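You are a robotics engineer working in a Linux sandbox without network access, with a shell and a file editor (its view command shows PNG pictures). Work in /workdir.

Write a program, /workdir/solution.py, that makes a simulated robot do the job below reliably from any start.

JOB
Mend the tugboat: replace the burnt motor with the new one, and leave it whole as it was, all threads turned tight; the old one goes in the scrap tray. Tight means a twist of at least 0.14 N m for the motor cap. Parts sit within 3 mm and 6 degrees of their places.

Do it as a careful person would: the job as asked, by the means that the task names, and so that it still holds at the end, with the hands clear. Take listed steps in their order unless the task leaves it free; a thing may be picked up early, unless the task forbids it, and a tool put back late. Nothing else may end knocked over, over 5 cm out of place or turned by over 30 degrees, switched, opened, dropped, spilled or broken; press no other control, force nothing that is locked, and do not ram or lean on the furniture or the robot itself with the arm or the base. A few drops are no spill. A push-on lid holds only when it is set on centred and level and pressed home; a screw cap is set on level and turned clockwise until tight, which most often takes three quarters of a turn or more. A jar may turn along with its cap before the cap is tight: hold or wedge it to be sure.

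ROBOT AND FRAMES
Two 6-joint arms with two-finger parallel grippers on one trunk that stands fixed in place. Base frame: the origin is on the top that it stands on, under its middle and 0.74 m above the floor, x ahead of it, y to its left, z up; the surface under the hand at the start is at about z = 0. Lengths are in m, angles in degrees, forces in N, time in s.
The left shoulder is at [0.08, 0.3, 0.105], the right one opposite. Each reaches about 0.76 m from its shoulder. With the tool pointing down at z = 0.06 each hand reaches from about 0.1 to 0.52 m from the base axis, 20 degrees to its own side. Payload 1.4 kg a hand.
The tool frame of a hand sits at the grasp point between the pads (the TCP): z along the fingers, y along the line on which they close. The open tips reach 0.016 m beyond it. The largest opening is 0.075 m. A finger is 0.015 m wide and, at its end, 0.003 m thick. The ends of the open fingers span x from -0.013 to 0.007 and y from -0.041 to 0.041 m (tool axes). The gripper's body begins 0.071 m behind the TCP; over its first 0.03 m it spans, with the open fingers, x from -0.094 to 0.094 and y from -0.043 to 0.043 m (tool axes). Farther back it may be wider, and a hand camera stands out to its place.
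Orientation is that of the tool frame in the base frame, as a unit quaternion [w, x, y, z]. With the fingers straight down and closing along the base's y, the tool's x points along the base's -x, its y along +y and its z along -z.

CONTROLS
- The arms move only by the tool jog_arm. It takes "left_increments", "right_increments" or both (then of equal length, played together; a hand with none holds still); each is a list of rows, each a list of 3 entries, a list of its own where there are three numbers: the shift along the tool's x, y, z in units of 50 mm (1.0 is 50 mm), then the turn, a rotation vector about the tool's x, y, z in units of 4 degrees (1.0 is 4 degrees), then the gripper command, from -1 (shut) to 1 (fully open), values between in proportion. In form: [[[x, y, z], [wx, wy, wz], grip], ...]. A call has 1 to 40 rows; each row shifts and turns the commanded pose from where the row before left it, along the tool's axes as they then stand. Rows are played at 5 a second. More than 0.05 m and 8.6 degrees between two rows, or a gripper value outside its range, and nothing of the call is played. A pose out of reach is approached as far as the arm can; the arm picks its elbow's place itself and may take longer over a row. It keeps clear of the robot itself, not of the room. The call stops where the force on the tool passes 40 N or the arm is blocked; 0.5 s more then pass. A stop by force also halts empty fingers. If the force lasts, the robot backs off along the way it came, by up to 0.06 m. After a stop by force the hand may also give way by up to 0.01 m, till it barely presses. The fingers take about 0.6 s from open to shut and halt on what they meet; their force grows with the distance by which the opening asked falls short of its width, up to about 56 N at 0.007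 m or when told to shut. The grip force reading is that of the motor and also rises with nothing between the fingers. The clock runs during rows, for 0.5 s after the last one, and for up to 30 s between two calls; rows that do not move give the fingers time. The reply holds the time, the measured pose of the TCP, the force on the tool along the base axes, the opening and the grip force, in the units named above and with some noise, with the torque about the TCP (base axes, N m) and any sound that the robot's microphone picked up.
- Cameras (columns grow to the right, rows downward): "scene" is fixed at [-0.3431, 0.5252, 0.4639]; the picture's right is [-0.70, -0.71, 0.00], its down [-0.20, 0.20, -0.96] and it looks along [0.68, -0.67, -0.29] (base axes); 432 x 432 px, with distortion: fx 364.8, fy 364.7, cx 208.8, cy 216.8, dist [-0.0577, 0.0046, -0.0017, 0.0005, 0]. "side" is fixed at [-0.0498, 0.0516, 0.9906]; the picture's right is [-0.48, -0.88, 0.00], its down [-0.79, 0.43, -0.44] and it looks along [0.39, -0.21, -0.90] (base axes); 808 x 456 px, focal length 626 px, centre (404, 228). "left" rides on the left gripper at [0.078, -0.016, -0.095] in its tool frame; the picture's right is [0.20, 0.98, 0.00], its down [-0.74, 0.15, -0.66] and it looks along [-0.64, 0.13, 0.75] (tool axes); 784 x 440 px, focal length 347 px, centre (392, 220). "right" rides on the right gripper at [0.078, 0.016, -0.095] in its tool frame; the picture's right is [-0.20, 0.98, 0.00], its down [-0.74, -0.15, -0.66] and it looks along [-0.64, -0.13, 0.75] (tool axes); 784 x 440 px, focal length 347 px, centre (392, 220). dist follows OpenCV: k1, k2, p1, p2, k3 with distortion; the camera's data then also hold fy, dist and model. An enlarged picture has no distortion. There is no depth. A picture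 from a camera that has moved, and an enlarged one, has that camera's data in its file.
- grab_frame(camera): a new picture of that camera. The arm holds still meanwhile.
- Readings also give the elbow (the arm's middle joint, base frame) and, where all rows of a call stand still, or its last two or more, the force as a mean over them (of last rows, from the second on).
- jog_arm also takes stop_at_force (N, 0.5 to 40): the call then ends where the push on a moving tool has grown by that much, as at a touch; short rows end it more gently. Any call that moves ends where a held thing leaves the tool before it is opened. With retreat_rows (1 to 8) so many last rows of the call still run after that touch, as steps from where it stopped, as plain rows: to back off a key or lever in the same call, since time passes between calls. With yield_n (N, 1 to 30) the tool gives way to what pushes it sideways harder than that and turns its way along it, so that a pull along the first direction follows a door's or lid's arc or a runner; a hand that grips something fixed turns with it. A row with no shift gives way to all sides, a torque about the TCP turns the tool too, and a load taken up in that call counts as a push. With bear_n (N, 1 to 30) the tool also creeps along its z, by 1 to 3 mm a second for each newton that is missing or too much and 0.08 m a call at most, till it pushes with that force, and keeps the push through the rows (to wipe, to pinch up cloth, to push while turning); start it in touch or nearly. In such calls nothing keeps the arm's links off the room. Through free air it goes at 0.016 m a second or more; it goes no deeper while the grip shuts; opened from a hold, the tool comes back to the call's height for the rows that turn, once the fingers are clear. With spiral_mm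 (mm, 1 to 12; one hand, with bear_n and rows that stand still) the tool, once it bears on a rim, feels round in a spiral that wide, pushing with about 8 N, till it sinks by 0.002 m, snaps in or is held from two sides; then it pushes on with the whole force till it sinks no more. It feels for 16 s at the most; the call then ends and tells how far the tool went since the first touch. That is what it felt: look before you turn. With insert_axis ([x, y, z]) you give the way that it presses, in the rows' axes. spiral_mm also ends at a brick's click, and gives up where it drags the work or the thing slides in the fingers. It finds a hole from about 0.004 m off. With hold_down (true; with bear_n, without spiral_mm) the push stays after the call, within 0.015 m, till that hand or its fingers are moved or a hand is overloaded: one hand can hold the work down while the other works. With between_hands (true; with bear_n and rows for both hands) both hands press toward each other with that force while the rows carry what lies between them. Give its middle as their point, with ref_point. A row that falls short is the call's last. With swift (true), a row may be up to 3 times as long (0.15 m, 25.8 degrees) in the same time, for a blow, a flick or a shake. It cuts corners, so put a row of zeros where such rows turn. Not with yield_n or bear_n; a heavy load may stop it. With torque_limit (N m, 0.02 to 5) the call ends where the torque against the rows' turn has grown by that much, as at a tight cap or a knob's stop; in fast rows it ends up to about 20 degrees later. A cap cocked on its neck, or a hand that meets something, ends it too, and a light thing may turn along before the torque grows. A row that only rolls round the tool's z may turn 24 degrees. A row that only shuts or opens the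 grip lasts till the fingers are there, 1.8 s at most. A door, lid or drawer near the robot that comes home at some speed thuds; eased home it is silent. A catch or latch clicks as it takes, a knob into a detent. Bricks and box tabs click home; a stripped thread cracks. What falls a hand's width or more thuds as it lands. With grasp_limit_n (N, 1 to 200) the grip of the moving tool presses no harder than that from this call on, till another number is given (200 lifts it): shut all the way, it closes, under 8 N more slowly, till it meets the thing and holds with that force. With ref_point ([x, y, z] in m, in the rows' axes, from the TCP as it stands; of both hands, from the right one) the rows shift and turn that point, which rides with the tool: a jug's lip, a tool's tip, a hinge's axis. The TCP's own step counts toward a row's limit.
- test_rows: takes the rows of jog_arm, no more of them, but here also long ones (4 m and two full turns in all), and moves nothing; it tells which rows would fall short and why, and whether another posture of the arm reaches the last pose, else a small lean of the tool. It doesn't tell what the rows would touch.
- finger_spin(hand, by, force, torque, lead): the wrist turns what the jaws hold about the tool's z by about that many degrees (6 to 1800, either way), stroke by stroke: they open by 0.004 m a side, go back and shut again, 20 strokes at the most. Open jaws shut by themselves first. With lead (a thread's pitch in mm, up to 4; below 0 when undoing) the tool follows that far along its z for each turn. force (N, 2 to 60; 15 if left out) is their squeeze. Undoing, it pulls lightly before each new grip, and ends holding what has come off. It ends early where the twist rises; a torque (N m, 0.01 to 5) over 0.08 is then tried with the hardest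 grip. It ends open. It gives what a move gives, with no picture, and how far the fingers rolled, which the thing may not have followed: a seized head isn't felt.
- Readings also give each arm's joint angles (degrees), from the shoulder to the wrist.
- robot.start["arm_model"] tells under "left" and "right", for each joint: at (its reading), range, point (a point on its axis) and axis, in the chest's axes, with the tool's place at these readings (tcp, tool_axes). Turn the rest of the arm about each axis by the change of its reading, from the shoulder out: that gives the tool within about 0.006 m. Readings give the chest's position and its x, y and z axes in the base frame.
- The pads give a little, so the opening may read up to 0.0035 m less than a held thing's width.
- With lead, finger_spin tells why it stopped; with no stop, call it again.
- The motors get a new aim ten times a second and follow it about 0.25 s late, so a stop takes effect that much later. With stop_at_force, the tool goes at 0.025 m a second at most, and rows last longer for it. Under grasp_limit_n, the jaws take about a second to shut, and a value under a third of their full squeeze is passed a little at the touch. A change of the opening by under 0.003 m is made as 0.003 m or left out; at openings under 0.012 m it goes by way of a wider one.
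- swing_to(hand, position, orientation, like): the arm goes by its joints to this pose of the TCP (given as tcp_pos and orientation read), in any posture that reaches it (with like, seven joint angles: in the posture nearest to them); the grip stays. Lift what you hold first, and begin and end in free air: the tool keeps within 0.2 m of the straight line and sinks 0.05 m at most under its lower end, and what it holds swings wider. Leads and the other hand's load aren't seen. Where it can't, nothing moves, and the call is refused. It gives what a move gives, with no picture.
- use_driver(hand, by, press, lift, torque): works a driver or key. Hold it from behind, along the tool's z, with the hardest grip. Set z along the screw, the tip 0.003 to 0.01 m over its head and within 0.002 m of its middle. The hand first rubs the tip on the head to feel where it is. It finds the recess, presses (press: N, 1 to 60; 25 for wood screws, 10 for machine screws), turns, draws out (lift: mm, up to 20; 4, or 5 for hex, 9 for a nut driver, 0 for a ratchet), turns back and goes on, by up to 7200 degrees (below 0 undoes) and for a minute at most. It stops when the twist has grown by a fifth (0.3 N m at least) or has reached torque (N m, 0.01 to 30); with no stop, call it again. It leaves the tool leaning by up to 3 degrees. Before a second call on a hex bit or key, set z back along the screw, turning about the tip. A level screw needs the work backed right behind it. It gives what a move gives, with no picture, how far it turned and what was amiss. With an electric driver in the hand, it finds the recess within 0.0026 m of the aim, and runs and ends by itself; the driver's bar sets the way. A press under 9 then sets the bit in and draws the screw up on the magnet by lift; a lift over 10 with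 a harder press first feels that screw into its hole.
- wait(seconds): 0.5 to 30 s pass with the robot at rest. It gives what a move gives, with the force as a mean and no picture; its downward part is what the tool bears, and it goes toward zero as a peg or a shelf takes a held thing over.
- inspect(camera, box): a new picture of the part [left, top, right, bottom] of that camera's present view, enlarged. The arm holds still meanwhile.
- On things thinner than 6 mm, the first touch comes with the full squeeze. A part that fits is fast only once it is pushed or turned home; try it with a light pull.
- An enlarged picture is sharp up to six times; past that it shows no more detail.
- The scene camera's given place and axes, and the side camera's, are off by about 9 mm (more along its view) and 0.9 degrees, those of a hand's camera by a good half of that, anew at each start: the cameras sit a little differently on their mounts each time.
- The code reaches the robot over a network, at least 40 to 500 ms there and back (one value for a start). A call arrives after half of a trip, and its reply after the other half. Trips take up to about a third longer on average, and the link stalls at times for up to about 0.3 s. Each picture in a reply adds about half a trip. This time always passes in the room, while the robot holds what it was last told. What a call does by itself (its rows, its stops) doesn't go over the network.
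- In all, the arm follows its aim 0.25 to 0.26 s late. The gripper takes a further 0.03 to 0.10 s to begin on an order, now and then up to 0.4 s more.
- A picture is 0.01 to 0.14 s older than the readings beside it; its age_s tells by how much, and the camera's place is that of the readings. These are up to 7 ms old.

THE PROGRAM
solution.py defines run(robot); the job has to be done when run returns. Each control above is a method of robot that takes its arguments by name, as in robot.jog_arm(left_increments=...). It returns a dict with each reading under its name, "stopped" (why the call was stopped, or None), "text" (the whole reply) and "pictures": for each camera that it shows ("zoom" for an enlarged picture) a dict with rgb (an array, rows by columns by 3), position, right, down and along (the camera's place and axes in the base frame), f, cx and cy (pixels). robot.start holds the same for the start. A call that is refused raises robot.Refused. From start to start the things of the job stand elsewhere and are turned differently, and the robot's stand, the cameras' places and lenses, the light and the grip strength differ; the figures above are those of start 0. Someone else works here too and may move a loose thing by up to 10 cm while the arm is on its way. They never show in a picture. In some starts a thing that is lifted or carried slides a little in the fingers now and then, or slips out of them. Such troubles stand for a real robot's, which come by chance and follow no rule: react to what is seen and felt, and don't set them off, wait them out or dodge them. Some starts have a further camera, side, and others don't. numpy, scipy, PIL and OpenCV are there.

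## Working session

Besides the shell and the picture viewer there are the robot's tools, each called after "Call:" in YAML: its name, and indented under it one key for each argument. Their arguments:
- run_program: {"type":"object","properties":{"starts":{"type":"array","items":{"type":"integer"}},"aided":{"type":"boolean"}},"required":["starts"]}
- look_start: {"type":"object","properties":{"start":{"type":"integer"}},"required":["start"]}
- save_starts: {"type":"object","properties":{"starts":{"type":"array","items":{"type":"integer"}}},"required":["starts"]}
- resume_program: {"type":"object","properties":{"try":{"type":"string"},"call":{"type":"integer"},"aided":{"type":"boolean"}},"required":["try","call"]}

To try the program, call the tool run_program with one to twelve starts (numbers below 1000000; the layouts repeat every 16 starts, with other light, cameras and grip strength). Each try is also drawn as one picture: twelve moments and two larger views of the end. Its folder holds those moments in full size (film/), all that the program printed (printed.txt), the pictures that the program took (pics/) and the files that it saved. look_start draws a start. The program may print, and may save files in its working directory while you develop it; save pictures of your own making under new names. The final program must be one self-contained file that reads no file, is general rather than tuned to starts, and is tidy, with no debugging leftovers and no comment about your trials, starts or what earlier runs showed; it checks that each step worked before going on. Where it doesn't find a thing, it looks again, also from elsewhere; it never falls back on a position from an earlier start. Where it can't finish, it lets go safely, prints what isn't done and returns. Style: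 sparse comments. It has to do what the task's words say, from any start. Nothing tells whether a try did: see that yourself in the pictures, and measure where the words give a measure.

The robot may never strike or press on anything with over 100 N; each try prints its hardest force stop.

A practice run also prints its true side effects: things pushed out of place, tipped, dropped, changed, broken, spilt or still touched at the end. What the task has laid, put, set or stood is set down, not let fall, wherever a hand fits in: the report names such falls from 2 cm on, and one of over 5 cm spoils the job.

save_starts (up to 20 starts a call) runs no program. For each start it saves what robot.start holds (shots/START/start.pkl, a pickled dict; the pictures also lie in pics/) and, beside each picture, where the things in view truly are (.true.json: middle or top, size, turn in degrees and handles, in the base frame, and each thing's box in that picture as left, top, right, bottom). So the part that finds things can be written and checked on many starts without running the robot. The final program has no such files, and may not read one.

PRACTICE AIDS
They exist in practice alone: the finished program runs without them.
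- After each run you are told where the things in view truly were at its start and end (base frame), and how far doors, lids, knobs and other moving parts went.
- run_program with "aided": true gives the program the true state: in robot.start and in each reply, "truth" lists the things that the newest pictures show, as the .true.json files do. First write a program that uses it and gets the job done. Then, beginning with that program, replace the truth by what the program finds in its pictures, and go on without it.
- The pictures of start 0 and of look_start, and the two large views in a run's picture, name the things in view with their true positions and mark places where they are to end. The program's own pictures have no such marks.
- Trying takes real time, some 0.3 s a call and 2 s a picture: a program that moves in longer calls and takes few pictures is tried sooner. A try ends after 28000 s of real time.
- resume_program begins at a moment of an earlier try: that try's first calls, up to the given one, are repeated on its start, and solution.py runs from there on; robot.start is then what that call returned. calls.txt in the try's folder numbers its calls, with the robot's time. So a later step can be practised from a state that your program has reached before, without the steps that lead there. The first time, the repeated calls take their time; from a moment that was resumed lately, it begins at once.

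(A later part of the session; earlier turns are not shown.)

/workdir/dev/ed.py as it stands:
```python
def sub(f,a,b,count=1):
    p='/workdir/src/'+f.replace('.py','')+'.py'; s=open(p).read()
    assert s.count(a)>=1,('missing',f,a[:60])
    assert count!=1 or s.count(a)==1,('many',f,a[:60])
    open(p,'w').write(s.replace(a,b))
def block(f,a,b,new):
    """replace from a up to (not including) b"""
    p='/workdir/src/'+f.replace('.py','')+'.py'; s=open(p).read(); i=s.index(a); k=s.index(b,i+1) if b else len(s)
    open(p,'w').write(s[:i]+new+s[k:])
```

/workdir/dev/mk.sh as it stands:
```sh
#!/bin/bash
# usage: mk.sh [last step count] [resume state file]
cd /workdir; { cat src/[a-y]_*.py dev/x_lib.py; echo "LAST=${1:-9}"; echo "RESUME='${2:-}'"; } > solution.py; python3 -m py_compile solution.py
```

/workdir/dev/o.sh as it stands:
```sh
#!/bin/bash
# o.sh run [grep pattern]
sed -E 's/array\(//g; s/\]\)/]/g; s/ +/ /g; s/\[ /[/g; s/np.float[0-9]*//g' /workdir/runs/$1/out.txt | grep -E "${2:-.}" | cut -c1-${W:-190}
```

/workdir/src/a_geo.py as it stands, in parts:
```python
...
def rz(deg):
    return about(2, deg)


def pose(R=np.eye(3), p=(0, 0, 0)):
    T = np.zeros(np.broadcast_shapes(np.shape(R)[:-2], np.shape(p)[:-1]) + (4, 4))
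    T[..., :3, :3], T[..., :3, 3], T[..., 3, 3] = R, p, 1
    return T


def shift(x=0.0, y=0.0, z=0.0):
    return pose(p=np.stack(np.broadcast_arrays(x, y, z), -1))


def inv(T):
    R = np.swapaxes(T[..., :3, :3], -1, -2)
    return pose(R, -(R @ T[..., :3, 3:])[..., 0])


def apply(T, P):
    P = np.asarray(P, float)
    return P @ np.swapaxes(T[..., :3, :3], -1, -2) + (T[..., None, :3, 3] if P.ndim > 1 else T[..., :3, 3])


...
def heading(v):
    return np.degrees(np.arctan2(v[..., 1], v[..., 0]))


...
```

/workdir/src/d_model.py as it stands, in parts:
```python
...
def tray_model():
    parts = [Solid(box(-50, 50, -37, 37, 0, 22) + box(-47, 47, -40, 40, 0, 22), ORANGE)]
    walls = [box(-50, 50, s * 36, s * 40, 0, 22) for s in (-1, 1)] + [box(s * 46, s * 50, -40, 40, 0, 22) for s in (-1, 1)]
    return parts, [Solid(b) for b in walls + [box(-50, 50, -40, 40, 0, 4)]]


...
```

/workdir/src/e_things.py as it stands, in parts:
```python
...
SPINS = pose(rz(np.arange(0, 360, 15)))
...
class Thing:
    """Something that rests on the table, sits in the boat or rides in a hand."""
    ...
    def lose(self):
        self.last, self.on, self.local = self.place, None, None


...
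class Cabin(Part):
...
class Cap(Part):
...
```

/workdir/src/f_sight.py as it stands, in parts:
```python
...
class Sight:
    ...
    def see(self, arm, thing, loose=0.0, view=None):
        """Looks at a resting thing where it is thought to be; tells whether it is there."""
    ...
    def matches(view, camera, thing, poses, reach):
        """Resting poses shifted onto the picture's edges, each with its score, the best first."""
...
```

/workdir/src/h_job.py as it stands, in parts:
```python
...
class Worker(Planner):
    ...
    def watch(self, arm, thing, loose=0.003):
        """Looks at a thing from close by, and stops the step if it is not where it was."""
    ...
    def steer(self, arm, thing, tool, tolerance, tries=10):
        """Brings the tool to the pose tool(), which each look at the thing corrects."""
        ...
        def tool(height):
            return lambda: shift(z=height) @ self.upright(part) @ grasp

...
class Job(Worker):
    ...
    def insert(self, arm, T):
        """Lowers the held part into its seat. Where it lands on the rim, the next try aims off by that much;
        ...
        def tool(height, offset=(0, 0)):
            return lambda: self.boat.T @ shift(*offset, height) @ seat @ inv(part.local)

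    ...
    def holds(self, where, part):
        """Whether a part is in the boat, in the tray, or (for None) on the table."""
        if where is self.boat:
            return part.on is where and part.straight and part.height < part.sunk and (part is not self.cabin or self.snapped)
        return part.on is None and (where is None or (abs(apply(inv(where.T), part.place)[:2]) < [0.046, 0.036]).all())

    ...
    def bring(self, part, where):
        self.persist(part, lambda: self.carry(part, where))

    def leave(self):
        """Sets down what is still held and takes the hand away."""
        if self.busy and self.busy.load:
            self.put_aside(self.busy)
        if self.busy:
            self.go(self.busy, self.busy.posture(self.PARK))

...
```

Call:
run_program:
  starts: [172,165,167,175,168,160,161,162,163,164,166,169]

```text
start 172: the program ran to its end; ended at 721 s after 437 calls; force stops 0; side effects: none; picture: runs/064_start172/film.png
truly, at the start (base frame, m): new motor middle [0.215, 0.01, 0.018], turned 7.0 degrees; boat cabin middle [0.397, 0.09, 0.08], turned -90.0 degrees; scrap tray top [0.327, -0.095, 0.004], turned -90.0 degrees; motor stand middle [0.277, 0.25, 0.006], turned -90.0 degrees; drive link middle [0.424, 0.482, 0.017], turned -90.0 degrees; push pin middle [0.457, 0.481, 0.017], turned -90.0 degrees; drive motor middle [0.344, 0.48, 0.008], turned -94.0 degrees; drive cover middle [0.267, 0.44, 0.006], turned -87.0 degrees; scrap tray middle [0.327, -0.095, 0.011], turned -90.0 degrees; link stand middle [0.437, 0.508, 0.009], turned -90.0 degrees; drive link middle [0.424, 0.536, 0.017], turned -90.0 degrees; push pin middle [0.457, 0.535, 0.017], turned -90.0 degrees; drive motor middle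 [0.344, 0.54, 0.008], turned -84.0 degrees; drive cover middle [0.267, 0.53, 0.006], turned -94.0 degrees; leaflet middle [0.596, 0.045, 0.133], turned -95.0 degrees; leaflet middle [0.631, 0.68, 0.133], turned -90.0 degrees
truly, at the end (base frame, m): new motor middle [0.397, 0.09, 0.063], turned -37.0 degrees; motor cap middle [0.397, 0.09, 0.071], turned 10.0 degrees; boat cabin middle [0.397, 0.09, 0.08], turned -90.0 degrees; burnt motor middle [0.333, -0.094, 0.022], turned -150.0 degrees; scrap tray top [0.327, -0.095, 0.004], turned -90.0 degrees; motor stand middle [0.277, 0.25, 0.006], turned -90.0 degrees; drive cover middle [0.267, 0.44, 0.006], turned -87.0 degrees; drive motor middle [0.344, 0.48, 0.008], turned -94.0 degrees; drive cover middle [0.267, 0.53, 0.006], turned -94.0 degrees; scrap tray middle [0.327, -0.095, 0.011], turned -90.0 degrees; drive link middle [0.424, 0.482, 0.017], turned -90.0 degrees; drive motor middle [0.344, 0.54, 0.008], turned -84.0 degrees; link stand middle [0.437, 0.508, 0.009], turned -90.0 degrees; drive link middle [0.424, 0.536, 0.017], turned -90.0 degrees; push pin middle [0.457, 0.535, 0.017], turned -90.0 degrees
The tugboat is mended.

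start 165: the program ran to its end; ended at 719 s after 425 calls; force stops 0; side effects: tug burnt was dropped, not set down; picture: runs/064_start165/film.png
truly, at the start (base frame, m): new motor middle [0.116, 0.103, 0.018], turned 30.0 degrees; boat cabin middle [0.347, 0.04, 0.08], turned -90.0 degrees; scrap tray top [0.277, -0.145, 0.004], turned -90.0 degrees; push pin middle [0.407, 0.431, 0.017], turned -90.0 degrees; drive link middle [0.374, 0.432, 0.017], turned -90.0 degrees; link stand middle [0.387, 0.458, 0.009], turned -90.0 degrees; drive motor middle [0.294, 0.43, 0.008], turned -94.0 degrees; push pin middle [0.407, 0.485, 0.017], turned -90.0 degrees; leaflet middle [0.536, 0.119, 0.133], turned -81.0 degrees; drive link middle [0.374, 0.486, 0.017], turned -90.0 degrees; scrap tray middle [0.277, -0.145, 0.011], turned -90.0 degrees; motor stand middle [0.227, 0.2, 0.006], turned -90.0 degrees; drive cover middle [0.217, 0.39, 0.006], turned -87.0 degrees; drive motor middle [0.294, 0.49, 0.008], turned -84.0 degrees; drive cover middle [0.217, 0.48, 0.006], turned -94.0 degrees; leaflet middle [0.581, 0.63, 0.133], turned -90.0 degrees
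truly, at the end (base frame, m): new motor middle [0.347, 0.04, 0.063], turned 75.0 degrees; motor cap middle [0.347, 0.04, 0.071], turned -55.0 degrees; boat cabin middle [0.347, 0.04, 0.08], turned -90.0 degrees; burnt motor middle [0.267, -0.175, 0.016], turned -87.0 degrees; scrap tray top [0.274, -0.148, 0.004], turned -89.0 degrees; drive cover middle [0.217, 0.39, 0.006], turned -87.0 degrees; motor stand middle [0.227, 0.2, 0.006], turned -90.0 degrees; drive motor middle [0.294, 0.43, 0.008], turned -94.0 degrees; scrap tray middle [0.274, -0.148, 0.011], turned -89.0 degrees; drive cover middle [0.217, 0.48, 0.006], turned -94.0 degrees; drive link middle [0.374, 0.432, 0.017], turned -90.0 degrees; drive motor middle [0.294, 0.49, 0.008], turned -84.0 degrees; drive link middle [0.374, 0.486, 0.017], turned -90.0 degrees; link stand middle [0.387, 0.458, 0.009], turned -90.0 degrees; push pin middle [0.407, 0.485, 0.017], turned -90.0 degrees; leaflet middle [0.536, 0.119, 0.133], turned -81.0 degrees
Trying again: the burnt motor slipped out of the fingers.
The tugboat is mended.

start 167: the program ran to its end; ended at 789 s after 417 calls; force stops 0; side effects: none; picture: runs/064_start167/film.png
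truly, at the start (base frame, m): new motor middle [0.391, 0.028, 0.012], turned 91.0 degrees; boat cabin middle [0.297, 0.04, 0.08], turned -90.0 degrees; scrap tray top [0.227, -0.145, 0.004], turned -90.0 degrees; push pin middle [0.357, 0.431, 0.017], turned -90.0 degrees; drive link middle [0.324, 0.432, 0.017], turned -90.0 degrees; link stand middle [0.337, 0.458, 0.009], turned -90.0 degrees; push pin middle [0.357, 0.485, 0.017], turned -90.0 degrees; drive link middle [0.324, 0.486, 0.017], turned -90.0 degrees; drive motor middle [0.244, 0.43, 0.008], turned -94.0 degrees; scrap tray middle [0.227, -0.145, 0.011], turned -90.0 degrees; leaflet middle [0.508, 0.057, 0.133], turned -94.0 degrees; motor stand middle [0.177, 0.2, 0.006], turned -90.0 degrees; drive cover middle [0.167, 0.39, 0.006], turned -87.0 degrees; drive motor middle [0.244, 0.49, 0.008], turned -84.0 degrees; drive cover middle [0.167, 0.48, 0.006], turned -94.0 degrees; leaflet middle [0.531, 0.63, 0.133], turned -90.0 degrees
truly, at the end (base frame, m): new motor middle [0.297, 0.04, 0.063], turned 53.0 degrees; motor cap middle [0.297, 0.04, 0.071], turned 8.0 degrees; boat cabin middle [0.297, 0.04, 0.08], turned -90.0 degrees; burnt motor middle [0.233, -0.142, 0.022], turned -150.0 degrees; scrap tray top [0.228, -0.144, 0.004], turned -90.0 degrees; drive cover middle [0.167, 0.39, 0.006], turned -87.0 degrees; motor stand middle [0.177, 0.2, 0.006], turned -90.0 degrees; drive motor middle [0.244, 0.43, 0.008], turned -94.0 degrees; drive link middle [0.324, 0.432, 0.017], turned -90.0 degrees; scrap tray middle [0.228, -0.144, 0.011], turned -90.0 degrees; drive cover middle [0.167, 0.48, 0.006], turned -94.0 degrees; drive motor middle [0.244, 0.49, 0.008], turned -84.0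 degrees; link stand middle [0.337, 0.458, 0.009], turned -90.0 degrees; drive link middle [0.324, 0.486, 0.017], turned -90.0 degrees; leaflet middle [0.512, 0.057, 0.133], turned -93.0 degrees
The tugboat is mended.

start 175: the program ran to its end; ended at 644 s after 393 calls; force stops 0; side effects: none; picture: runs/064_start175/film.png
truly, at the start (base frame, m): new motor middle [0.281, 0.055, 0.018], turned -50.0 degrees; boat cabin middle [0.397, 0.09, 0.08], turned -90.0 degrees; scrap tray top [0.327, -0.095, 0.004], turned -90.0 degrees; motor stand middle [0.277, 0.25, 0.006], turned -90.0 degrees; drive link middle [0.424, 0.482, 0.017], turned -90.0 degrees; push pin middle [0.457, 0.481, 0.017], turned -90.0 degrees; drive motor middle [0.344, 0.48, 0.008], turned -94.0 degrees; drive cover middle [0.267, 0.44, 0.006], turned -87.0 degrees; scrap tray middle [0.327, -0.095, 0.011], turned -90.0 degrees; link stand middle [0.437, 0.508, 0.009], turned -90.0 degrees; drive link middle [0.424, 0.536, 0.017], turned -90.0 degrees; push pin middle [0.457, 0.535, 0.017], turned -90.0 degrees; drive motor middle [0.344, 0.54, 0.008], turned -84.0 degrees; drive cover middle [0.267, 0.53, 0.006], turned -94.0 degrees; leaflet middle [0.615, -0.048, 0.133], turned -91.0 degrees; leaflet middle [0.631, 0.68, 0.133], turned -90.0 degrees
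truly, at the end (base frame, m): new motor middle [0.397, 0.09, 0.063], turned -80.0 degrees; motor cap middle [0.397, 0.09, 0.071], turned 21.0 degrees; boat cabin middle [0.397, 0.09, 0.08], turned -90.0 degrees; burnt motor middle [0.33, -0.097, 0.022], turned -150.0 degrees; scrap tray top [0.327, -0.095, 0.004], turned -90.0 degrees; motor stand middle [0.277, 0.25, 0.006], turned -90.0 degrees; drive cover middle [0.267, 0.44, 0.006], turned -87.0 degrees; drive motor middle [0.344, 0.48, 0.008], turned -94.0 degrees; drive cover middle [0.267, 0.53, 0.006], turned -94.0 degrees; scrap tray middle [0.327, -0.095, 0.011], turned -90.0 degrees; drive link middle [0.424, 0.482, 0.017], turned -90.0 degrees; drive motor middle [0.344, 0.54, 0.008], turned -84.0 degrees; push pin middle [0.457, 0.481, 0.017], turned -90.0 degrees; link stand middle [0.437, 0.508, 0.009], turned -90.0 degrees; drive link middle [0.424, 0.536, 0.017], turned -90.0 degrees; push pin middle [0.457, 0.535, 0.017], turned -90.0 degrees
The tugboat is mended.

start 168: the program ran to its end; ended at 692 s after 383 calls; force stops 0; side effects: none; picture: runs/064_start168/film.png
truly, at the start (base frame, m): new motor middle [0.082, 0.009, 0.018], turned 37.0 degrees; boat cabin middle [0.247, 0.04, 0.08], turned -90.0 degrees; scrap tray top [0.177, -0.145, 0.004], turned -90.0 degrees; push pin middle [0.307, 0.431, 0.017], turned -90.0 degrees; drive link middle [0.274, 0.432, 0.017], turned -90.0 degrees; link stand middle [0.287, 0.458, 0.009], turned -90.0 degrees; push pin middle [0.307, 0.485, 0.017], turned -90.0 degrees; drive link middle [0.274, 0.486, 0.017], turned -90.0 degrees; drive motor middle [0.194, 0.43, 0.008], turned -94.0 degrees; scrap tray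 middle [0.177, -0.145, 0.011], turned -90.0 degrees; leaflet middle [0.485, -0.01, 0.133], turned -87.0 degrees; drive motor middle [0.194, 0.49, 0.008], turned -84.0 degrees; motor stand middle [0.127, 0.2, 0.006], turned -90.0 degrees; drive cover middle [0.117, 0.39, 0.006], turned -87.0 degrees; leaflet middle [0.481, 0.63, 0.133], turned -90.0 degrees; drive cover middle [0.117, 0.48, 0.006], turned -94.0 degrees
truly, at the end (base frame, m): new motor middle [0.247, 0.04, 0.063], turned -8.0 degrees; motor cap middle [0.247, 0.04, 0.071], turned -23.0 degrees; boat cabin middle [0.247, 0.04, 0.08], turned -90.0 degrees; burnt motor middle [0.176, -0.142, 0.022], turned -74.0 degrees; scrap tray top [0.177, -0.145, 0.004], turned -90.0 degrees; drive link middle [0.274, 0.432, 0.017], turned -90.0 degrees; drive motor middle [0.194, 0.43, 0.008], turned -94.0 degrees; drive cover middle [0.117, 0.39, 0.006], turned -87.0 degrees; push pin middle [0.307, 0.431, 0.017], turned -90.0 degrees; motor stand middle [0.127, 0.2, 0.006], turned -90.0 degrees; scrap tray middle [0.177, -0.145, 0.011], turned -90.0 degrees; link stand middle [0.287, 0.458, 0.009], turned -90.0 degrees; drive link middle [0.274, 0.486, 0.017], turned -90.0 degrees; drive motor middle [0.194, 0.49, 0.008], turned -84.0 degrees; push pin middle [0.307, 0.485, 0.017], turned -90.0 degrees; drive cover middle [0.117, 0.48, 0.006], turned -94.0 degrees
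Trying again: the fingers missed the burnt motor.
The tugboat is mended.

start 160: the program ran to its end; ended at 743 s after 461 calls; force stops 0; side effects: none; picture: runs/064_start160/film.png
truly, at the start (base frame, m): new motor middle [0.337, 0.005, 0.012], turned -49.0 degrees; boat cabin middle [0.297, -0.16, 0.08], turned -90.0 degrees; scrap tray top [0.227, -0.345, 0.004], turned -90.0 degrees; push pin middle [0.357, 0.285, 0.017], turned -90.0 degrees; drive link middle [0.324, 0.286, 0.017], turned -90.0 degrees; link stand middle [0.337, 0.258, 0.009], turned -90.0 degrees; drive link middle [0.324, 0.232, 0.017], turned -90.0 degrees; leaflet middle [0.507, -0.14, 0.133], turned -86.0 degrees; leaflet middle [0.531, 0.43, 0.133], turned -90.0 degrees; drive motor middle [0.244, 0.29, 0.008], turned -84.0 degrees; drive motor middle [0.244, 0.23, 0.008], turned -94.0 degrees; scrap tray middle [0.227, -0.345, 0.011], turned -90.0 degrees; drive cover middle [0.167, 0.28, 0.006], turned -94.0 degrees; drive cover middle [0.167, 0.19, 0.006], turned -87.0 degrees; motor stand middle [0.177, 0.0, 0.006], turned -90.0 degrees
truly, at the end (base frame, m): new motor middle [0.297, -0.16, 0.063], turned 126.0 degrees; motor cap middle [0.297, -0.16, 0.071], turned -36.0 degrees; boat cabin middle [0.297, -0.16, 0.08], turned -90.0 degrees; burnt motor middle [0.228, -0.345, 0.022], turned -90.0 degrees; scrap tray top [0.227, -0.345, 0.004], turned -90.0 degrees; drive motor middle [0.244, 0.29, 0.008], turned -84.0 degrees; drive cover middle [0.167, 0.28, 0.006], turned -94.0 degrees; scrap tray middle [0.227, -0.345, 0.011], turned -90.0 degrees; drive motor middle [0.244, 0.23, 0.008], turned -94.0 degrees; drive link middle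 [0.324, 0.286, 0.017], turned -90.0 degrees; drive link middle [0.324, 0.232, 0.017], turned -90.0 degrees; drive cover middle [0.167, 0.19, 0.006], turned -87.0 degrees; push pin middle [0.357, 0.285, 0.017], turned -90.0 degrees; link stand middle [0.337, 0.258, 0.009], turned -90.0 degrees; leaflet middle [0.507, -0.14, 0.133], turned -86.0 degrees; leaflet middle [0.531, 0.43, 0.133], turned -90.0 degrees
Trying again: the new motor is not where it was.
The tugboat is mended.

start 161: the program ran to its end; ended at 687 s after 387 calls; force stops 0; side effects: none; picture: runs/064_start161/film.png
truly, at the start (base frame, m): new motor middle [0.138, -0.001, 0.012], turned -52.0 degrees; boat cabin middle [0.297, -0.11, 0.08], turned -90.0 degrees; scrap tray top [0.194, -0.107, 0.004], turned 93.0 degrees; push pin middle [0.357, 0.281, 0.017], turned -90.0 degrees; push pin middle [0.357, 0.335, 0.017], turned -90.0 degrees; drive link middle [0.324, 0.282, 0.017], turned -90.0 degrees; link stand middle [0.337, 0.308, 0.009], turned -90.0 degrees; drive link middle [0.324, 0.336, 0.017], turned -90.0 degrees; drive motor middle [0.244, 0.28, 0.008], turned -94.0 degrees; drive motor middle [0.244, 0.34, 0.008], turned -84.0 degrees; leaflet middle [0.531, 0.48, 0.133], turned -90.0 degrees; drive cover middle [0.167, 0.33, 0.006], turned -94.0 degrees; drive cover middle [0.167, 0.24, 0.006], turned -87.0 degrees; scrap tray middle [0.194, -0.107, 0.011], turned 93.0 degrees; leaflet middle [0.516, -0.015, 0.133], turned -92.0 degrees; motor stand middle [0.177, 0.05, 0.006], turned -90.0 degrees
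truly, at the end (base frame, m): new motor middle [0.297, -0.11, 0.063], turned 33.0 degrees; motor cap middle [0.297, -0.11, 0.071], turned 158.0 degrees; boat cabin middle [0.297, -0.11, 0.08], turned -90.0 degrees; burnt motor middle [0.197, -0.099, 0.022], turned -26.0 degrees; scrap tray top [0.194, -0.106, 0.004], turned 93.0 degrees; drive motor middle [0.244, 0.28, 0.008], turned -94.0 degrees; drive motor middle [0.244, 0.34, 0.008], turned -84.0 degrees; drive cover middle [0.167, 0.33, 0.006], turned -94.0 degrees; drive cover middle [0.167, 0.24, 0.006], turned -87.0 degrees; drive link middle [0.324, 0.282, 0.017], turned -90.0 degrees; drive link middle [0.324, 0.336, 0.017], turned -90.0 degrees; push pin middle [0.357, 0.281, 0.017], turned -90.0 degrees; link stand middle [0.337, 0.308, 0.009], turned -90.0 degrees; push pin middle [0.357, 0.335, 0.017], turned -90.0 degrees; scrap tray middle [0.194, -0.106, 0.011], turned 93.0 degrees; motor stand middle [0.177, 0.05, 0.006], turned -90.0 degrees
Trying again: the cap is not where it was.
The tugboat is mended.

start 162: the simulator could not run this start; take another

start 163: the program ran to its end; ended at 635 s after 371 calls; force stops 0; side effects: none; picture: runs/064_start163/film.png
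truly, at the start (base frame, m): new motor middle [0.328, 0.027, 0.018], turned -168.0 degrees; boat cabin middle [0.397, 0.09, 0.08], turned -90.0 degrees; scrap tray top [0.327, -0.095, 0.004], turned -90.0 degrees; motor stand middle [0.277, 0.25, 0.006], turned -90.0 degrees; drive link middle [0.424, 0.482, 0.017], turned -90.0 degrees; push pin middle [0.457, 0.481, 0.017], turned -90.0 degrees; drive motor middle [0.344, 0.48, 0.008], turned -94.0 degrees; drive cover middle [0.267, 0.44, 0.006], turned -87.0 degrees; scrap tray middle [0.327, -0.095, 0.011], turned -90.0 degrees; link stand middle [0.437, 0.508, 0.009], turned -90.0 degrees; drive link middle [0.424, 0.536, 0.017], turned -90.0 degrees; push pin middle [0.457, 0.535, 0.017], turned -90.0 degrees; drive motor middle [0.344, 0.54, 0.008], turned -84.0 degrees; drive cover middle [0.267, 0.53, 0.006], turned -94.0 degrees; leaflet middle [0.599, 0.0, 0.133], turned -92.0 degrees; leaflet middle [0.631, 0.68, 0.133], turned -90.0 degrees
truly, at the end (base frame, m): new motor middle [0.397, 0.09, 0.063], turned -166.0 degrees; motor cap middle [0.397, 0.09, 0.071], turned 10.0 degrees; boat cabin middle [0.397, 0.09, 0.08], turned -90.0 degrees; burnt motor middle [0.332, -0.094, 0.022], turned -149.0 degrees; scrap tray top [0.327, -0.095, 0.004], turned -90.0 degrees; motor stand middle [0.277, 0.25, 0.006], turned -90.0 degrees; drive cover middle [0.267, 0.44, 0.006], turned -87.0 degrees; drive motor middle [0.344, 0.48, 0.008], turned -94.0 degrees; scrap tray middle [0.327, -0.095, 0.011], turned -90.0 degrees; drive cover middle [0.267, 0.53, 0.006], turned -94.0 degrees; drive link middle [0.424, 0.482, 0.017], turned -90.0 degrees; drive motor middle [0.344, 0.54, 0.008], turned -84.0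 degrees; push pin middle [0.457, 0.481, 0.017], turned -90.0 degrees; link stand middle [0.437, 0.508, 0.009], turned -90.0 degrees; drive link middle [0.424, 0.536, 0.017], turned -90.0 degrees; push pin middle [0.457, 0.535, 0.017], turned -90.0 degrees
The tugboat is mended.

start 164: the program ran to its end; ended at 730 s after 455 calls; force stops 0; side effects: none; picture: runs/064_start164/film.png
truly, at the start (base frame, m): new motor middle [0.169, 0.207, 0.018], turned 82.0 degrees; boat cabin middle [0.397, -0.01, 0.08], turned -90.0 degrees; scrap tray top [0.327, -0.195, 0.004], turned -90.0 degrees; drive link middle [0.424, 0.382, 0.017], turned -90.0 degrees; push pin middle [0.457, 0.381, 0.017], turned -90.0 degrees; drive motor middle [0.344, 0.38, 0.008], turned -94.0 degrees; link stand middle [0.437, 0.408, 0.009], turned -90.0 degrees; scrap tray middle [0.327, -0.195, 0.011], turned -90.0 degrees; drive cover middle [0.267, 0.34, 0.006], turned -87.0 degrees; drive link middle [0.424, 0.436, 0.017], turned -90.0 degrees; push pin middle [0.457, 0.435, 0.017], turned -90.0 degrees; drive motor middle [0.344, 0.44, 0.008], turned -84.0 degrees; motor stand middle [0.277, 0.15, 0.006], turned -90.0 degrees; drive cover middle [0.267, 0.43, 0.006], turned -94.0 degrees; leaflet middle [0.611, 0.058, 0.133], turned -88.0 degrees; leaflet middle [0.631, 0.58, 0.133], turned -90.0 degrees
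truly, at the end (base frame, m): new motor middle [0.397, -0.01, 0.063], turned 171.0 degrees; boat cabin middle [0.397, -0.01, 0.08], turned -90.0 degrees; burnt motor middle [0.329, -0.196, 0.022], turned -121.0 degrees; scrap tray top [0.327, -0.195, 0.004], turned -90.0 degrees; drive cover middle [0.267, 0.34, 0.006], turned -87.0 degrees; drive cover middle [0.267, 0.43, 0.006], turned -94.0 degrees; scrap tray middle [0.327, -0.195, 0.011], turned -90.0 degrees; drive motor middle [0.344, 0.38, 0.008], turned -94.0 degrees; motor stand middle [0.277, 0.15, 0.006], turned -90.0 degrees; drive motor middle [0.344, 0.44, 0.008], turned -84.0 degrees; drive link middle [0.424, 0.382, 0.017], turned -90.0 degrees; drive link middle [0.424, 0.436, 0.017], turned -90.0 degrees; push pin middle [0.457, 0.381, 0.017], turned -90.0 degrees; link stand middle [0.437, 0.408, 0.009], turned -90.0 degrees; push pin middle [0.457, 0.435, 0.017], turned -90.0 degrees
Trying again: the cabin is not where it was.
The tugboat is mended.

start 166: the program ran to its end; ended at 731 s after 445 calls; force stops 0; side effects: none; picture: runs/064_start166/film.png
truly, at the start (base frame, m): new motor middle [0.307, 0.181, 0.018], turned 24.0 degrees; boat cabin middle [0.297, -0.01, 0.08], turned -90.0 degrees; scrap tray top [0.227, -0.195, 0.004], turned -90.0 degrees; push pin middle [0.357, 0.381, 0.017], turned -90.0 degrees; scrap tray middle [0.227, -0.195, 0.011], turned -90.0 degrees; link stand middle [0.337, 0.408, 0.009], turned -90.0 degrees; push pin middle [0.357, 0.435, 0.017], turned -90.0 degrees; drive link middle [0.324, 0.436, 0.017], turned -90.0 degrees; leaflet middle [0.482, -0.136, 0.133], turned -100.0 degrees; drive motor middle [0.244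, 0.44, 0.008], turned -84.0 degrees; drive cover middle [0.167, 0.34, 0.006], turned -87.0 degrees; motor stand middle [0.177, 0.15, 0.006], turned -90.0 degrees; drive cover middle [0.167, 0.43, 0.006], turned -94.0 degrees; leaflet middle [0.531, 0.58, 0.133], turned -90.0 degrees
truly, at the end (base frame, m): new motor middle [0.297, -0.01, 0.063], turned -51.0 degrees; motor cap middle [0.297, -0.01, 0.071], turned -50.0 degrees; boat cabin middle [0.297, -0.01, 0.08], turned -91.0 degrees; burnt motor middle [0.228, -0.196, 0.022], turned -135.0 degrees; scrap tray top [0.227, -0.195, 0.004], turned -90.0 degrees; drive cover middle [0.167, 0.34, 0.006], turned -87.0 degrees; scrap tray middle [0.227, -0.195, 0.011], turned -90.0 degrees; drive cover middle [0.167, 0.43, 0.006], turned -94.0 degrees; drive motor middle [0.244, 0.44, 0.008], turned -84.0 degrees; link stand middle [0.337, 0.408, 0.009], turned -90.0 degrees; motor stand middle [0.177, 0.15, 0.006], turned -90.0 degrees; leaflet middle [0.482, -0.136, 0.133], turned -100.0 degrees; leaflet middle [0.531, 0.58, 0.133], turned -90.0 degrees
The tugboat is mended.

start 169: the program ran to its end; ended at 630 s after 363 calls; force stops 0; side effects: none; picture: runs/064_start169/film.png
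truly, at the start (base frame, m): new motor middle [0.278, 0.133, 0.018], turned 121.0 degrees; boat cabin middle [0.347, 0.04, 0.08], turned -90.0 degrees; scrap tray top [0.277, -0.145, 0.004], turned -90.0 degrees; push pin middle [0.407, 0.431, 0.017], turned -90.0 degrees; drive link middle [0.374, 0.432, 0.017], turned -90.0 degrees; link stand middle [0.387, 0.458, 0.009], turned -90.0 degrees; push pin middle [0.407, 0.485, 0.017], turned -90.0 degrees; drive link middle [0.374, 0.486, 0.017], turned -90.0 degrees; motor stand middle [0.227, 0.2, 0.006], turned -90.0 degrees; scrap tray middle [0.277, -0.145, 0.011], turned -90.0 degrees; leaflet middle [0.554, 0.078, 0.133], turned -90.0 degrees; drive cover middle [0.217, 0.48, 0.006], turned -94.0 degrees; leaflet middle [0.581, 0.63, 0.133], turned -90.0 degrees
truly, at the end (base frame, m): new motor middle [0.347, 0.04, 0.063], turned 122.0 degrees; motor cap middle [0.347, 0.04, 0.071], turned 21.0 degrees; boat cabin middle [0.347, 0.04, 0.08], turned -90.0 degrees; burnt motor middle [0.283, -0.142, 0.022], turned -150.0 degrees; scrap tray top [0.277, -0.145, 0.004], turned -90.0 degrees; motor stand middle [0.227, 0.2, 0.006], turned -90.0 degrees; scrap tray middle [0.277, -0.145, 0.011], turned -90.0 degrees; drive cover middle [0.217, 0.48, 0.006], turned -94.0 degrees; link stand middle [0.387, 0.458, 0.009], turned -90.0 degrees; leaflet middle [0.554, 0.078, 0.133], turned -90.0 degrees
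The tugboat is mended.
```

```bash
cd /workdir; W=190 dev/o.sh 064_start165 | sed -n '/STEP put the burnt/,/STEP put the new/p'; echo; W=170 dev/o.sh 064_start168 | grep -B22 -A3 "PRINT Try"; cat runs/064_start165/printed.txt; ls runs/064_start165
```

```text
[148] STEP put the burnt motor in the tray
[148] real 448 cpu 23
[148] choose burnt motor right 10 1 1.7 1.3 25
[152] see boat 0.8 365 [-0.5 1.2 0.8 0.9 5.3 -2.6]
[153] measure burnt motor 0.79 96 [-0. 0.2 -0.1 1.6 -1.9 0.7]
[155] see boat 0.8 392 [-0.3 -0.3 -0.2 0.9 -1.4 2.2]
[156] measure burnt motor 0.89 107 [-0.1 -0.1 0. -1.2 1.2 0.4]
[156] steer burnt motor [-0.98 0.26 -1.18] 0.2
[158] see boat 0.75 409 [-0.4 -0. 0.2 -0. 0.6 -0.2]
[159] measure burnt motor 0.85 100 [0.1 -0. 0.1 1.9 -1. -0.2]
[159] steer burnt motor [0.33 0.61 -1.79] 0.3
[161] see boat 0.76 422 [0.2 0.2 -0. 1.4 -1.6 0.8]
[162] measure burnt motor 0.84 97 [-0. 0. -0. 0.7 -0.1 -0.1]
[162] steer burnt motor [0.96 0.04 0.24] 0.3
[163] clasp burnt motor 0.0226 0.0241
[165] measure burnt motor 0.9 154 [0.4 0.3 -1.2 11.9 2.4 -0.7]
[165] target burnt motor 0.8 [295.1 -148.52 4.47]
[166] robot: stopped in row 8 (right hand): the held thing left the tool; the commanded pose is now the measured one
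[166] PRINT Trying again: the burnt motor slipped out of the fingers.
[168] look [0.34 -0.03 0. ] right 0.2 [16. -3. 97. 75. 55. 89.]
[170] see boat 0.96 400 [-0.4 -1.9 -0.2 -6.6 1.9 0.2]
[170] search burnt motor [(0.24, [336., -116.]), (0.24, [274., -101.]), (0.21, [338., -196.]), (0.19, [475., -120.]), (0.15, [66., -204.]), (0.15, [106., -205.]), (0.14, [33., 26.]), (0.13, 
[171] try burnt motor 0.39 46
[172] try burnt motor 0.38 25
[173] try burnt motor 0.14 6
[173] look [0.25 0.04 -0. ] right 0.1 [39. 2. 97. 71. 62. 90.]
[175] see boat 0.82 375 [-1.7 0.1 0.6 -0.4 3.8 1.8]
[175] search burnt motor [(0.22, [322., -104.]), (0.2, [428., 92.]), (0.16, [-27., -47.]), (0.16, [187., -173.]), (0.15, [103., -197.]), (0.15, [338., 213.]), (0.15, [425., 34.]), (0.15, [65
[176] try burnt motor 0.24 35
[177] try burnt motor 0.39 44
[178] try burnt motor 0.27 27
[178] look [0.32 -0.14 -0. ] right 0.1 [13. -12. 110. 74. 74. 111.]
[180] unseen boat 0.87 34
[180] search burnt motor [(0.2, [301., -180.]), (0.2, [279., -100.]), (0.2, [306., -204.]), (0.19, [298., -100.]), (0.19, [299., -180.]), (0.16, [63., -206.]), (0.16, [105., -209.]), (0.14, 
[181] try burnt motor 0.83 163
[181] shade burnt motor 0.22537106
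[181] see burnt motor 0.83 163 [5.9 -3.6 -0.5 -215.7 -15.1 -1.3]
[181] STEP put the new motor in

[115] steer cap [0.6 0.68 -0.15] 0.2
[116] clasp cap 0.0384 0.0397
[118] stroked 1 515 5.6 [-0.04 0.01 -0.06] [3.8 -3.3 1.7] [0.4 2.9 -2.2]
[119] pulled 11.571225356756726 [-5.6 4. -3.1]
[121] measure cap 0.75 60 [1.5 -0. 0.2 2.3 -16.2 -0.9]
[121] target cap 1.1 [257.79 207.06 0. ]
[123] unseen boat 0.0 0
[124] measure cap 0.82 66 [-0.3 0.2 0.5 0.6 -2.7 1.4]
[126] set cap [-1.12 0.98 -0.12 4.88 0.27 -5.93] [1. 1.4 11.9]
[130] see cap 0.89 93 [-0.1 -0.9 1.6 3.1 6.7 1.6]
[130] STEP put the burnt motor in the tray
[130] real 440 cpu 22
[130] choose burnt motor right 3 4 2.2 1.5 25
[134] see boat 0.91 613 [-1.4 -0.6 1.2 -4.8 8.9 -0.5]
[135] measure burnt motor 0.85 104 [0.2 0.2 -2.5 -8.6 18.2 0.1]
[137] see boat 0.91 628 [-0.7 -0.2 0.2 0.3 2.4 2.2]
[138] measure burnt motor 0.88 107 [-0.1 -0.1 0.2 -1.9 2.7 -0.5]
[138] steer burnt motor [-2.06 1.22 -1.37] 0.5
[140] see boat 0.92 670 [0.2 -0.9 0.3 -1.3 -0.3 1.3]
[141] measure burnt motor 0.87 109 [0. 0.1 0.4 3.2 2. 0.2]
[141] steer burnt motor [0.43 0.48 1.29] 0.3
[142] clasp burnt motor 0.0309 0.0242
[144] PRINT Trying again: the fingers missed the burnt motor.
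[146] choose burnt motor right 14 1 2.1 1.4 25
[149] see boat 0.81 365 [-0.9 3.1 0.5 7.5 2.9 -2.2]
[150] measure burnt motor 0.77 92 [-0.3 -0.3 1.3 5.4 -33.9 0.5]
Trying again: the burnt motor slipped out of the fingers.
The tugboat is mended.
calls.txt
film
film.png
log.pkl
out.txt
pics
printed.txt
solution.py
state0.pkl
state148.pkl
state18.pkl
state181.pkl
state221.pkl
state386.pkl
state425.pkl
state46.pkl
```

View /workdir/runs/064_start165/film.png

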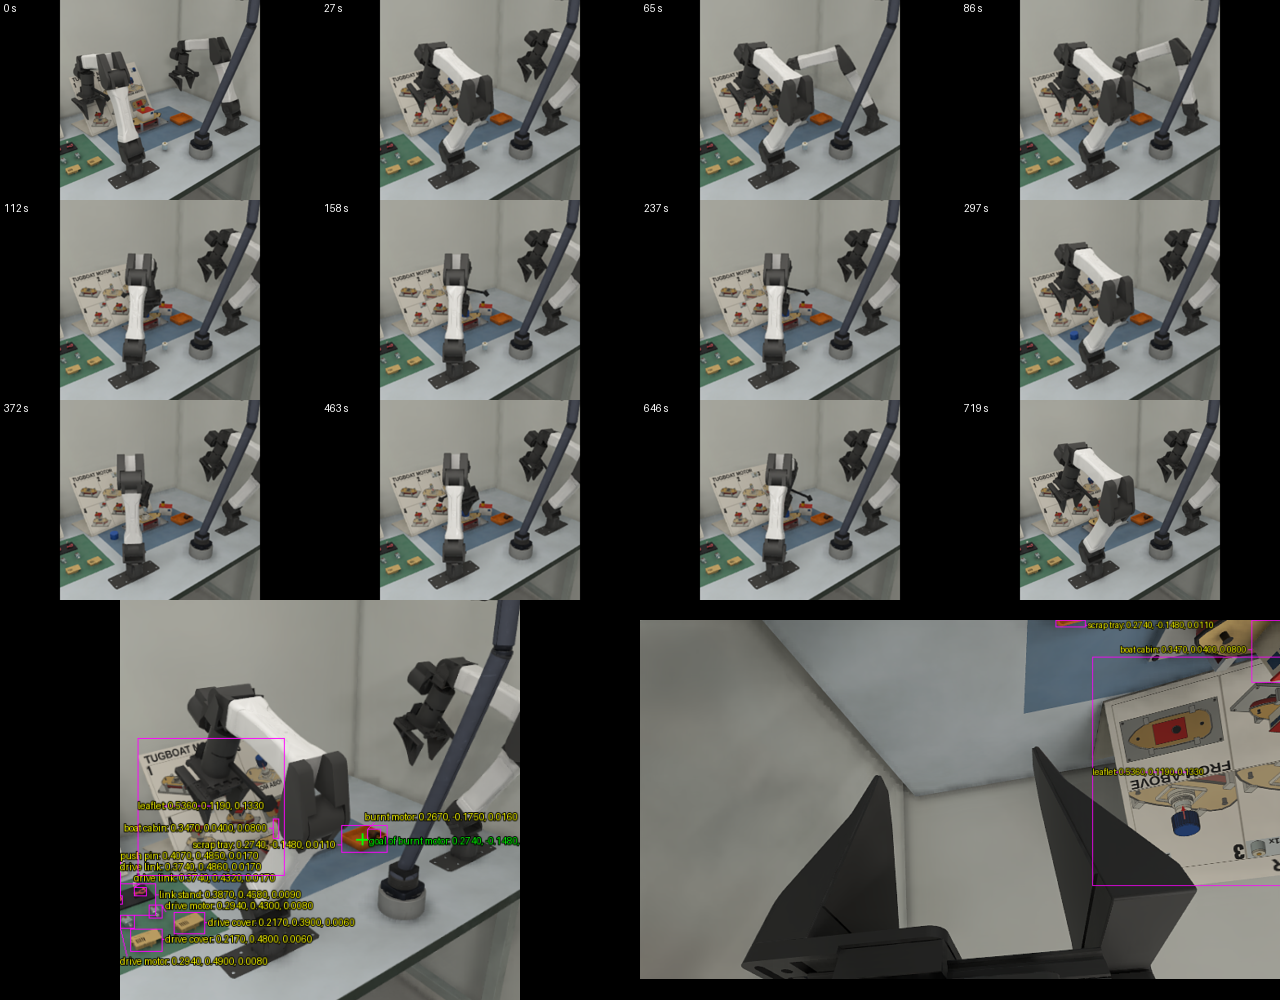

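```bash
cd /workdir; cat dev/at.sh; cp -r src src_064; python3 - <<'E'
import sys; sys.path.insert(0,'dev')
from ed import sub
sub('b_arm',"""            thing.lose()
            raise""","""            thing.lose()
            thing.retakes = 3
            raise""")
sub('e_things','''    clears the rim at the height rim, and everything else at the height rise."""
''','''    clears the rim at the height rim, and everything else at the height rise."""
    retakes = 0
''')
sub('e_things','''class Boat(Thing):''','''class Tray(Thing):
    FLOOR = 0.004

    def __init__(self):
        super().__init__('tray', tray_model(), 0.001, SPINS[:12])

    def contains(self, place):
        return self.local is not None and (abs(apply(inv(self.T), place)[:2]) < [0.046, 0.036]).all()


class Boat(Thing):''')
sub('f_sight',"""        self.tray = Thing('tray', tray_model(), 0.001, SPINS[:12])
        self.boat, self.cabin, self.cap = Boat(), Cabin(), Cap()
""","""        self.boat, self.tray, self.cabin, self.cap = Boat(), Tray(), Cabin(), Cap()
""")
sub('f_sight',"""                found.append(self.matches(view, camera, thing, pose(p=places - marks) @ thing.rests, 0.7 * size))
""","""                places[:, 2] += Tray.FLOOR * self.tray.contains(places[0])
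                found.append(self.matches(view, camera, thing, pose(p=places - marks) @ thing.rests, 0.7 * size))
""")
sub('h_job',"""        return part.on is None and (where is None or (abs(apply(inv(where.T), part.place)[:2]) < [0.046, 0.036]).all())
""","""        return part.on is None and (where is None or where.contains(part.place))
""")
sub('h_job',"shift(z=0.004) @ part.rests","shift(z=Tray.FLOOR) @ part.rests")
sub('h_job','''        """Takes a part one leg of the way to where it belongs; tells whether it was there already."""
        if self.holds(where, part):
            return True
        arm = part.on
''','''        """Takes a part one leg of the way to where it belongs; tells whether it was there already.
        One that has fallen into its place is taken up again and set down, if the fingers can get at it."""
        if self.holds(where, part) and not (where and part.retakes):
            return True
        arm, part.retakes = part.on, max(part.retakes - 1, 0)
''')
sub('h_job',"""        arm.load, part.on, part.local, self.boat.model = part, arm, inv(grasp), self.boat.hull
""","""        arm.load, part.on, part.local, part.retakes, self.boat.model = part, arm, inv(grasp), 0, self.boat.hull
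""")
sub('h_job',"""        self.watch(arm, part, 0.012)
        self.steer(arm, part, tool(part.rise - 0.012), 0.003, 3)
""","""        self.watch(arm, part, 0.012)
        if self.tray.contains(part.place):
            self.see(arm, self.tray, 0.008)
        self.steer(arm, part, tool(part.rise - 0.012), 0.003, 3)
""")
sub('h_job','''        """A part's pose; over its seat, without the little lean that measuring it leaves."""''',
'''        """A part's pose; over its seat, without the little lean and sinking that measuring it leaves."""''')
sub('h_job',"""        return self.boat.T @ pose(rz(heading(part.local[:3, 0])), part.local[:3, 3])
""","""        return self.boat.T @ shift(z=max(-part.height, 0)) @ pose(rz(heading(part.local[:3, 0])), part.local[:3, 3])
""")
E
for r in runs/064_* runs/052_*; do grep -A1 -m1 -A6 "STEP put the burnt" $r/out.txt | grep measure | head -1; done
```

```text
#!/bin/bash
# at.sh run call snippetfile : dev solution that restores the logged state at that picture call and runs the snippet
cd /workdir; dev/mk.sh; cat >> solution.py <<EOF
def run(robot):
    global _G
    import glob
    g=_G=Spy(robot); R='/workdir/runs/$1'
    d=pickle.load(open(sorted(glob.glob(R+'/state*.pkl'))[-1],'rb')); g.start['arm_model']=d['model']
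    g.start['pictures']=pickle.load(open('/workdir/shots/1/start.pkl','rb'))['pictures']
    log=pickle.load(open(R+'/log.pkl','rb')); N=$2
    g.start.update([l['r'] for l in log if l['n']<=N and 'left_tcp_pos' in l['r']][-1],pictures=g.start['pictures'])
    self=g.job=_Job(g); restore(self,d); restore(self,[l['state'] for l in log if l['n']==N][0]); arm=self.busy
    def show(tag):
        self.watch(arm,part); t=[v for k,v in g.truth.items() if part.name in k][0]
        print(tag,round(part.height*1e3,1),apply(inv(self.boat.T),part.T[:3,3])[:2]*1e3,arm.force,t['centre'],t['tilt'])
$(sed 's/^/    /' $3)
    pickle.dump(g.log,open('log.pkl','wb'))
EOF
python3 -m py_compile solution.py
[173] measure burnt motor 0.67 82 [ -0.1   0.6  -1.   -8.9 -12.1  -0. ]
[132] measure burnt motor 0.81 98 [ -0.1   0.2  -0.3 -12.2  -2.2   0.2]
[146] measure burnt motor 0.75 88 [-0.5  0.3 -0.5 -8.7 -6.7  0.6]
[185] measure burnt motor 0.76 95 [-0.2  0.1 -0.5 -9.4 -1.6 -0.6]
[153] measure burnt motor 0.79 96 [-0.   0.2 -0.1  1.6 -1.9  0.7]
[178] measure burnt motor 0.71 90 [ -0.2   0.   -0.8 -18.7  -3.1  -0.5]
[155] measure burnt motor 0.81 99 [ 0.   0.2 -0.3  0.4 -9.7  0.8]
[135] measure burnt motor 0.85 104 [ 0.2  0.2 -2.5 -8.6 18.2  0.1]
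[134] measure burnt motor 0.69 82 [ -0.3   0.2  -0.8  -2.4 -16.4   0.1]
[157] measure burnt motor 0.81 97 [-0.1  0.2 -0.3 -4.3 -5.6 -0.6]
[162] measure burnt motor 0.76 91 [ -0.2   0.3  -0.5  -8.3 -14.1  -0.2]
[169] measure burnt motor 0.67 82 [  0.1   0.6  -0.7   1.3 -16.5  -0.5]
[119] measure burnt motor 0.76 92 [ -0.2  -0.1  -0.3 -15.4  -0.8   0.9]
[137] measure burnt motor 0.76 92 [-0.3  0.3 -0.5 -6.5 -7.4  0.3]
[151] measure burnt motor 0.77 92 [ -0.5   0.3  -0.8   1.  -18.1  -0.1]
[131] measure burnt motor 0.77 94 [-0.2  0.1 -0.3  0.8 -4.4  0.7]
[143] measure burnt motor 0.79 97 [-0.1 -0.1 -0.2 -8.8 -3.2 -0.4]
[205] measure burnt motor 0.73 91 [-0.1  0.4 -0.6 -9.  -3.3 -0.5]
[153] measure burnt motor 0.8 96 [-0.1  0.1 -0.1 -2.  -2.3  0.7]
[178] measure burnt motor 0.76 92 [-0.3  0.3 -0.5 -5.4 -6.2 -0.1]
[135] measure burnt motor 0.69 86 [-0.1  0.4 -0.8 -8.7 -8.7 -0.1]
[148] measure burnt motor 0.84 99 [-0.2  0.2 -0.2 -6.  -6.7 -0.2]
[139] measure burnt motor 0.7 86 [-0.2  0.4 -0.8 -7.7 -6.1 -0.1]
```

```bash
cd /workdir; cat > /tmp/s.py <<'E'
self.old.retakes=3
self.bring(self.old,self.tray)
self.leave()
E
dev/at.sh 064_start165 170 /tmp/s.py
```

```text
(no output)
```

Call:
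resume_program:
  try: "064_start165"
  call: 170

```text
start 165: the program ran to its end; ended at 383 s after 36 calls; force stops 0; side effects: none; picture: runs/065_start165/film.png
truly, at the start (base frame, m): new motor middle [0.116, 0.103, 0.018], turned 30.0 degrees; boat cabin middle [0.347, 0.04, 0.08], turned -90.0 degrees; scrap tray top [0.277, -0.145, 0.004], turned -90.0 degrees; push pin middle [0.407, 0.431, 0.017], turned -90.0 degrees; drive link middle [0.374, 0.432, 0.017], turned -90.0 degrees; link stand middle [0.387, 0.458, 0.009], turned -90.0 degrees; drive motor middle [0.294, 0.43, 0.008], turned -94.0 degrees; push pin middle [0.407, 0.485, 0.017], turned -90.0 degrees; leaflet middle [0.536, 0.119, 0.133], turned -81.0 degrees; drive link middle [0.374, 0.486, 0.017], turned -90.0 degrees; scrap tray middle [0.277, -0.145, 0.011], turned -90.0 degrees; motor stand middle [0.227, 0.2, 0.006], turned -90.0 degrees; drive cover middle [0.217, 0.39, 0.006], turned -87.0 degrees; drive motor middle [0.294, 0.49, 0.008], turned -84.0 degrees; drive cover middle [0.217, 0.48, 0.006], turned -94.0 degrees; leaflet middle [0.581, 0.63, 0.133], turned -90.0 degrees
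truly, at the end (base frame, m): new motor middle [0.116, 0.103, 0.018], turned 30.0 degrees; motor cap middle [0.339, 0.229, 0.015], turned -40.0 degrees; boat cabin middle [0.399, -0.138, 0.036], turned -135.0 degrees; burnt motor middle [0.275, -0.146, 0.016], turned -106.0 degrees; scrap tray top [0.275, -0.148, 0.004], turned -89.0 degrees; drive cover middle [0.217, 0.39, 0.006], turned -87.0 degrees; motor stand middle [0.227, 0.2, 0.006], turned -90.0 degrees; drive motor middle [0.294, 0.43, 0.008], turned -94.0 degrees; scrap tray middle [0.275, -0.148, 0.011], turned -89.0 degrees; drive cover middle [0.217, 0.48, 0.006], turned -94.0 degrees; drive link middle [0.374, 0.432, 0.017], turned -90.0 degrees; drive motor middle [0.294, 0.49, 0.008], turned -84.0 degrees; push pin middle [0.407, 0.431, 0.017], turned -90.0 degrees; drive link middle [0.374, 0.486, 0.017], turned -90.0 degrees; link stand middle [0.387, 0.458, 0.009], turned -90.0 degrees; push pin middle [0.407, 0.485, 0.017], turned -90.0 degrees
```

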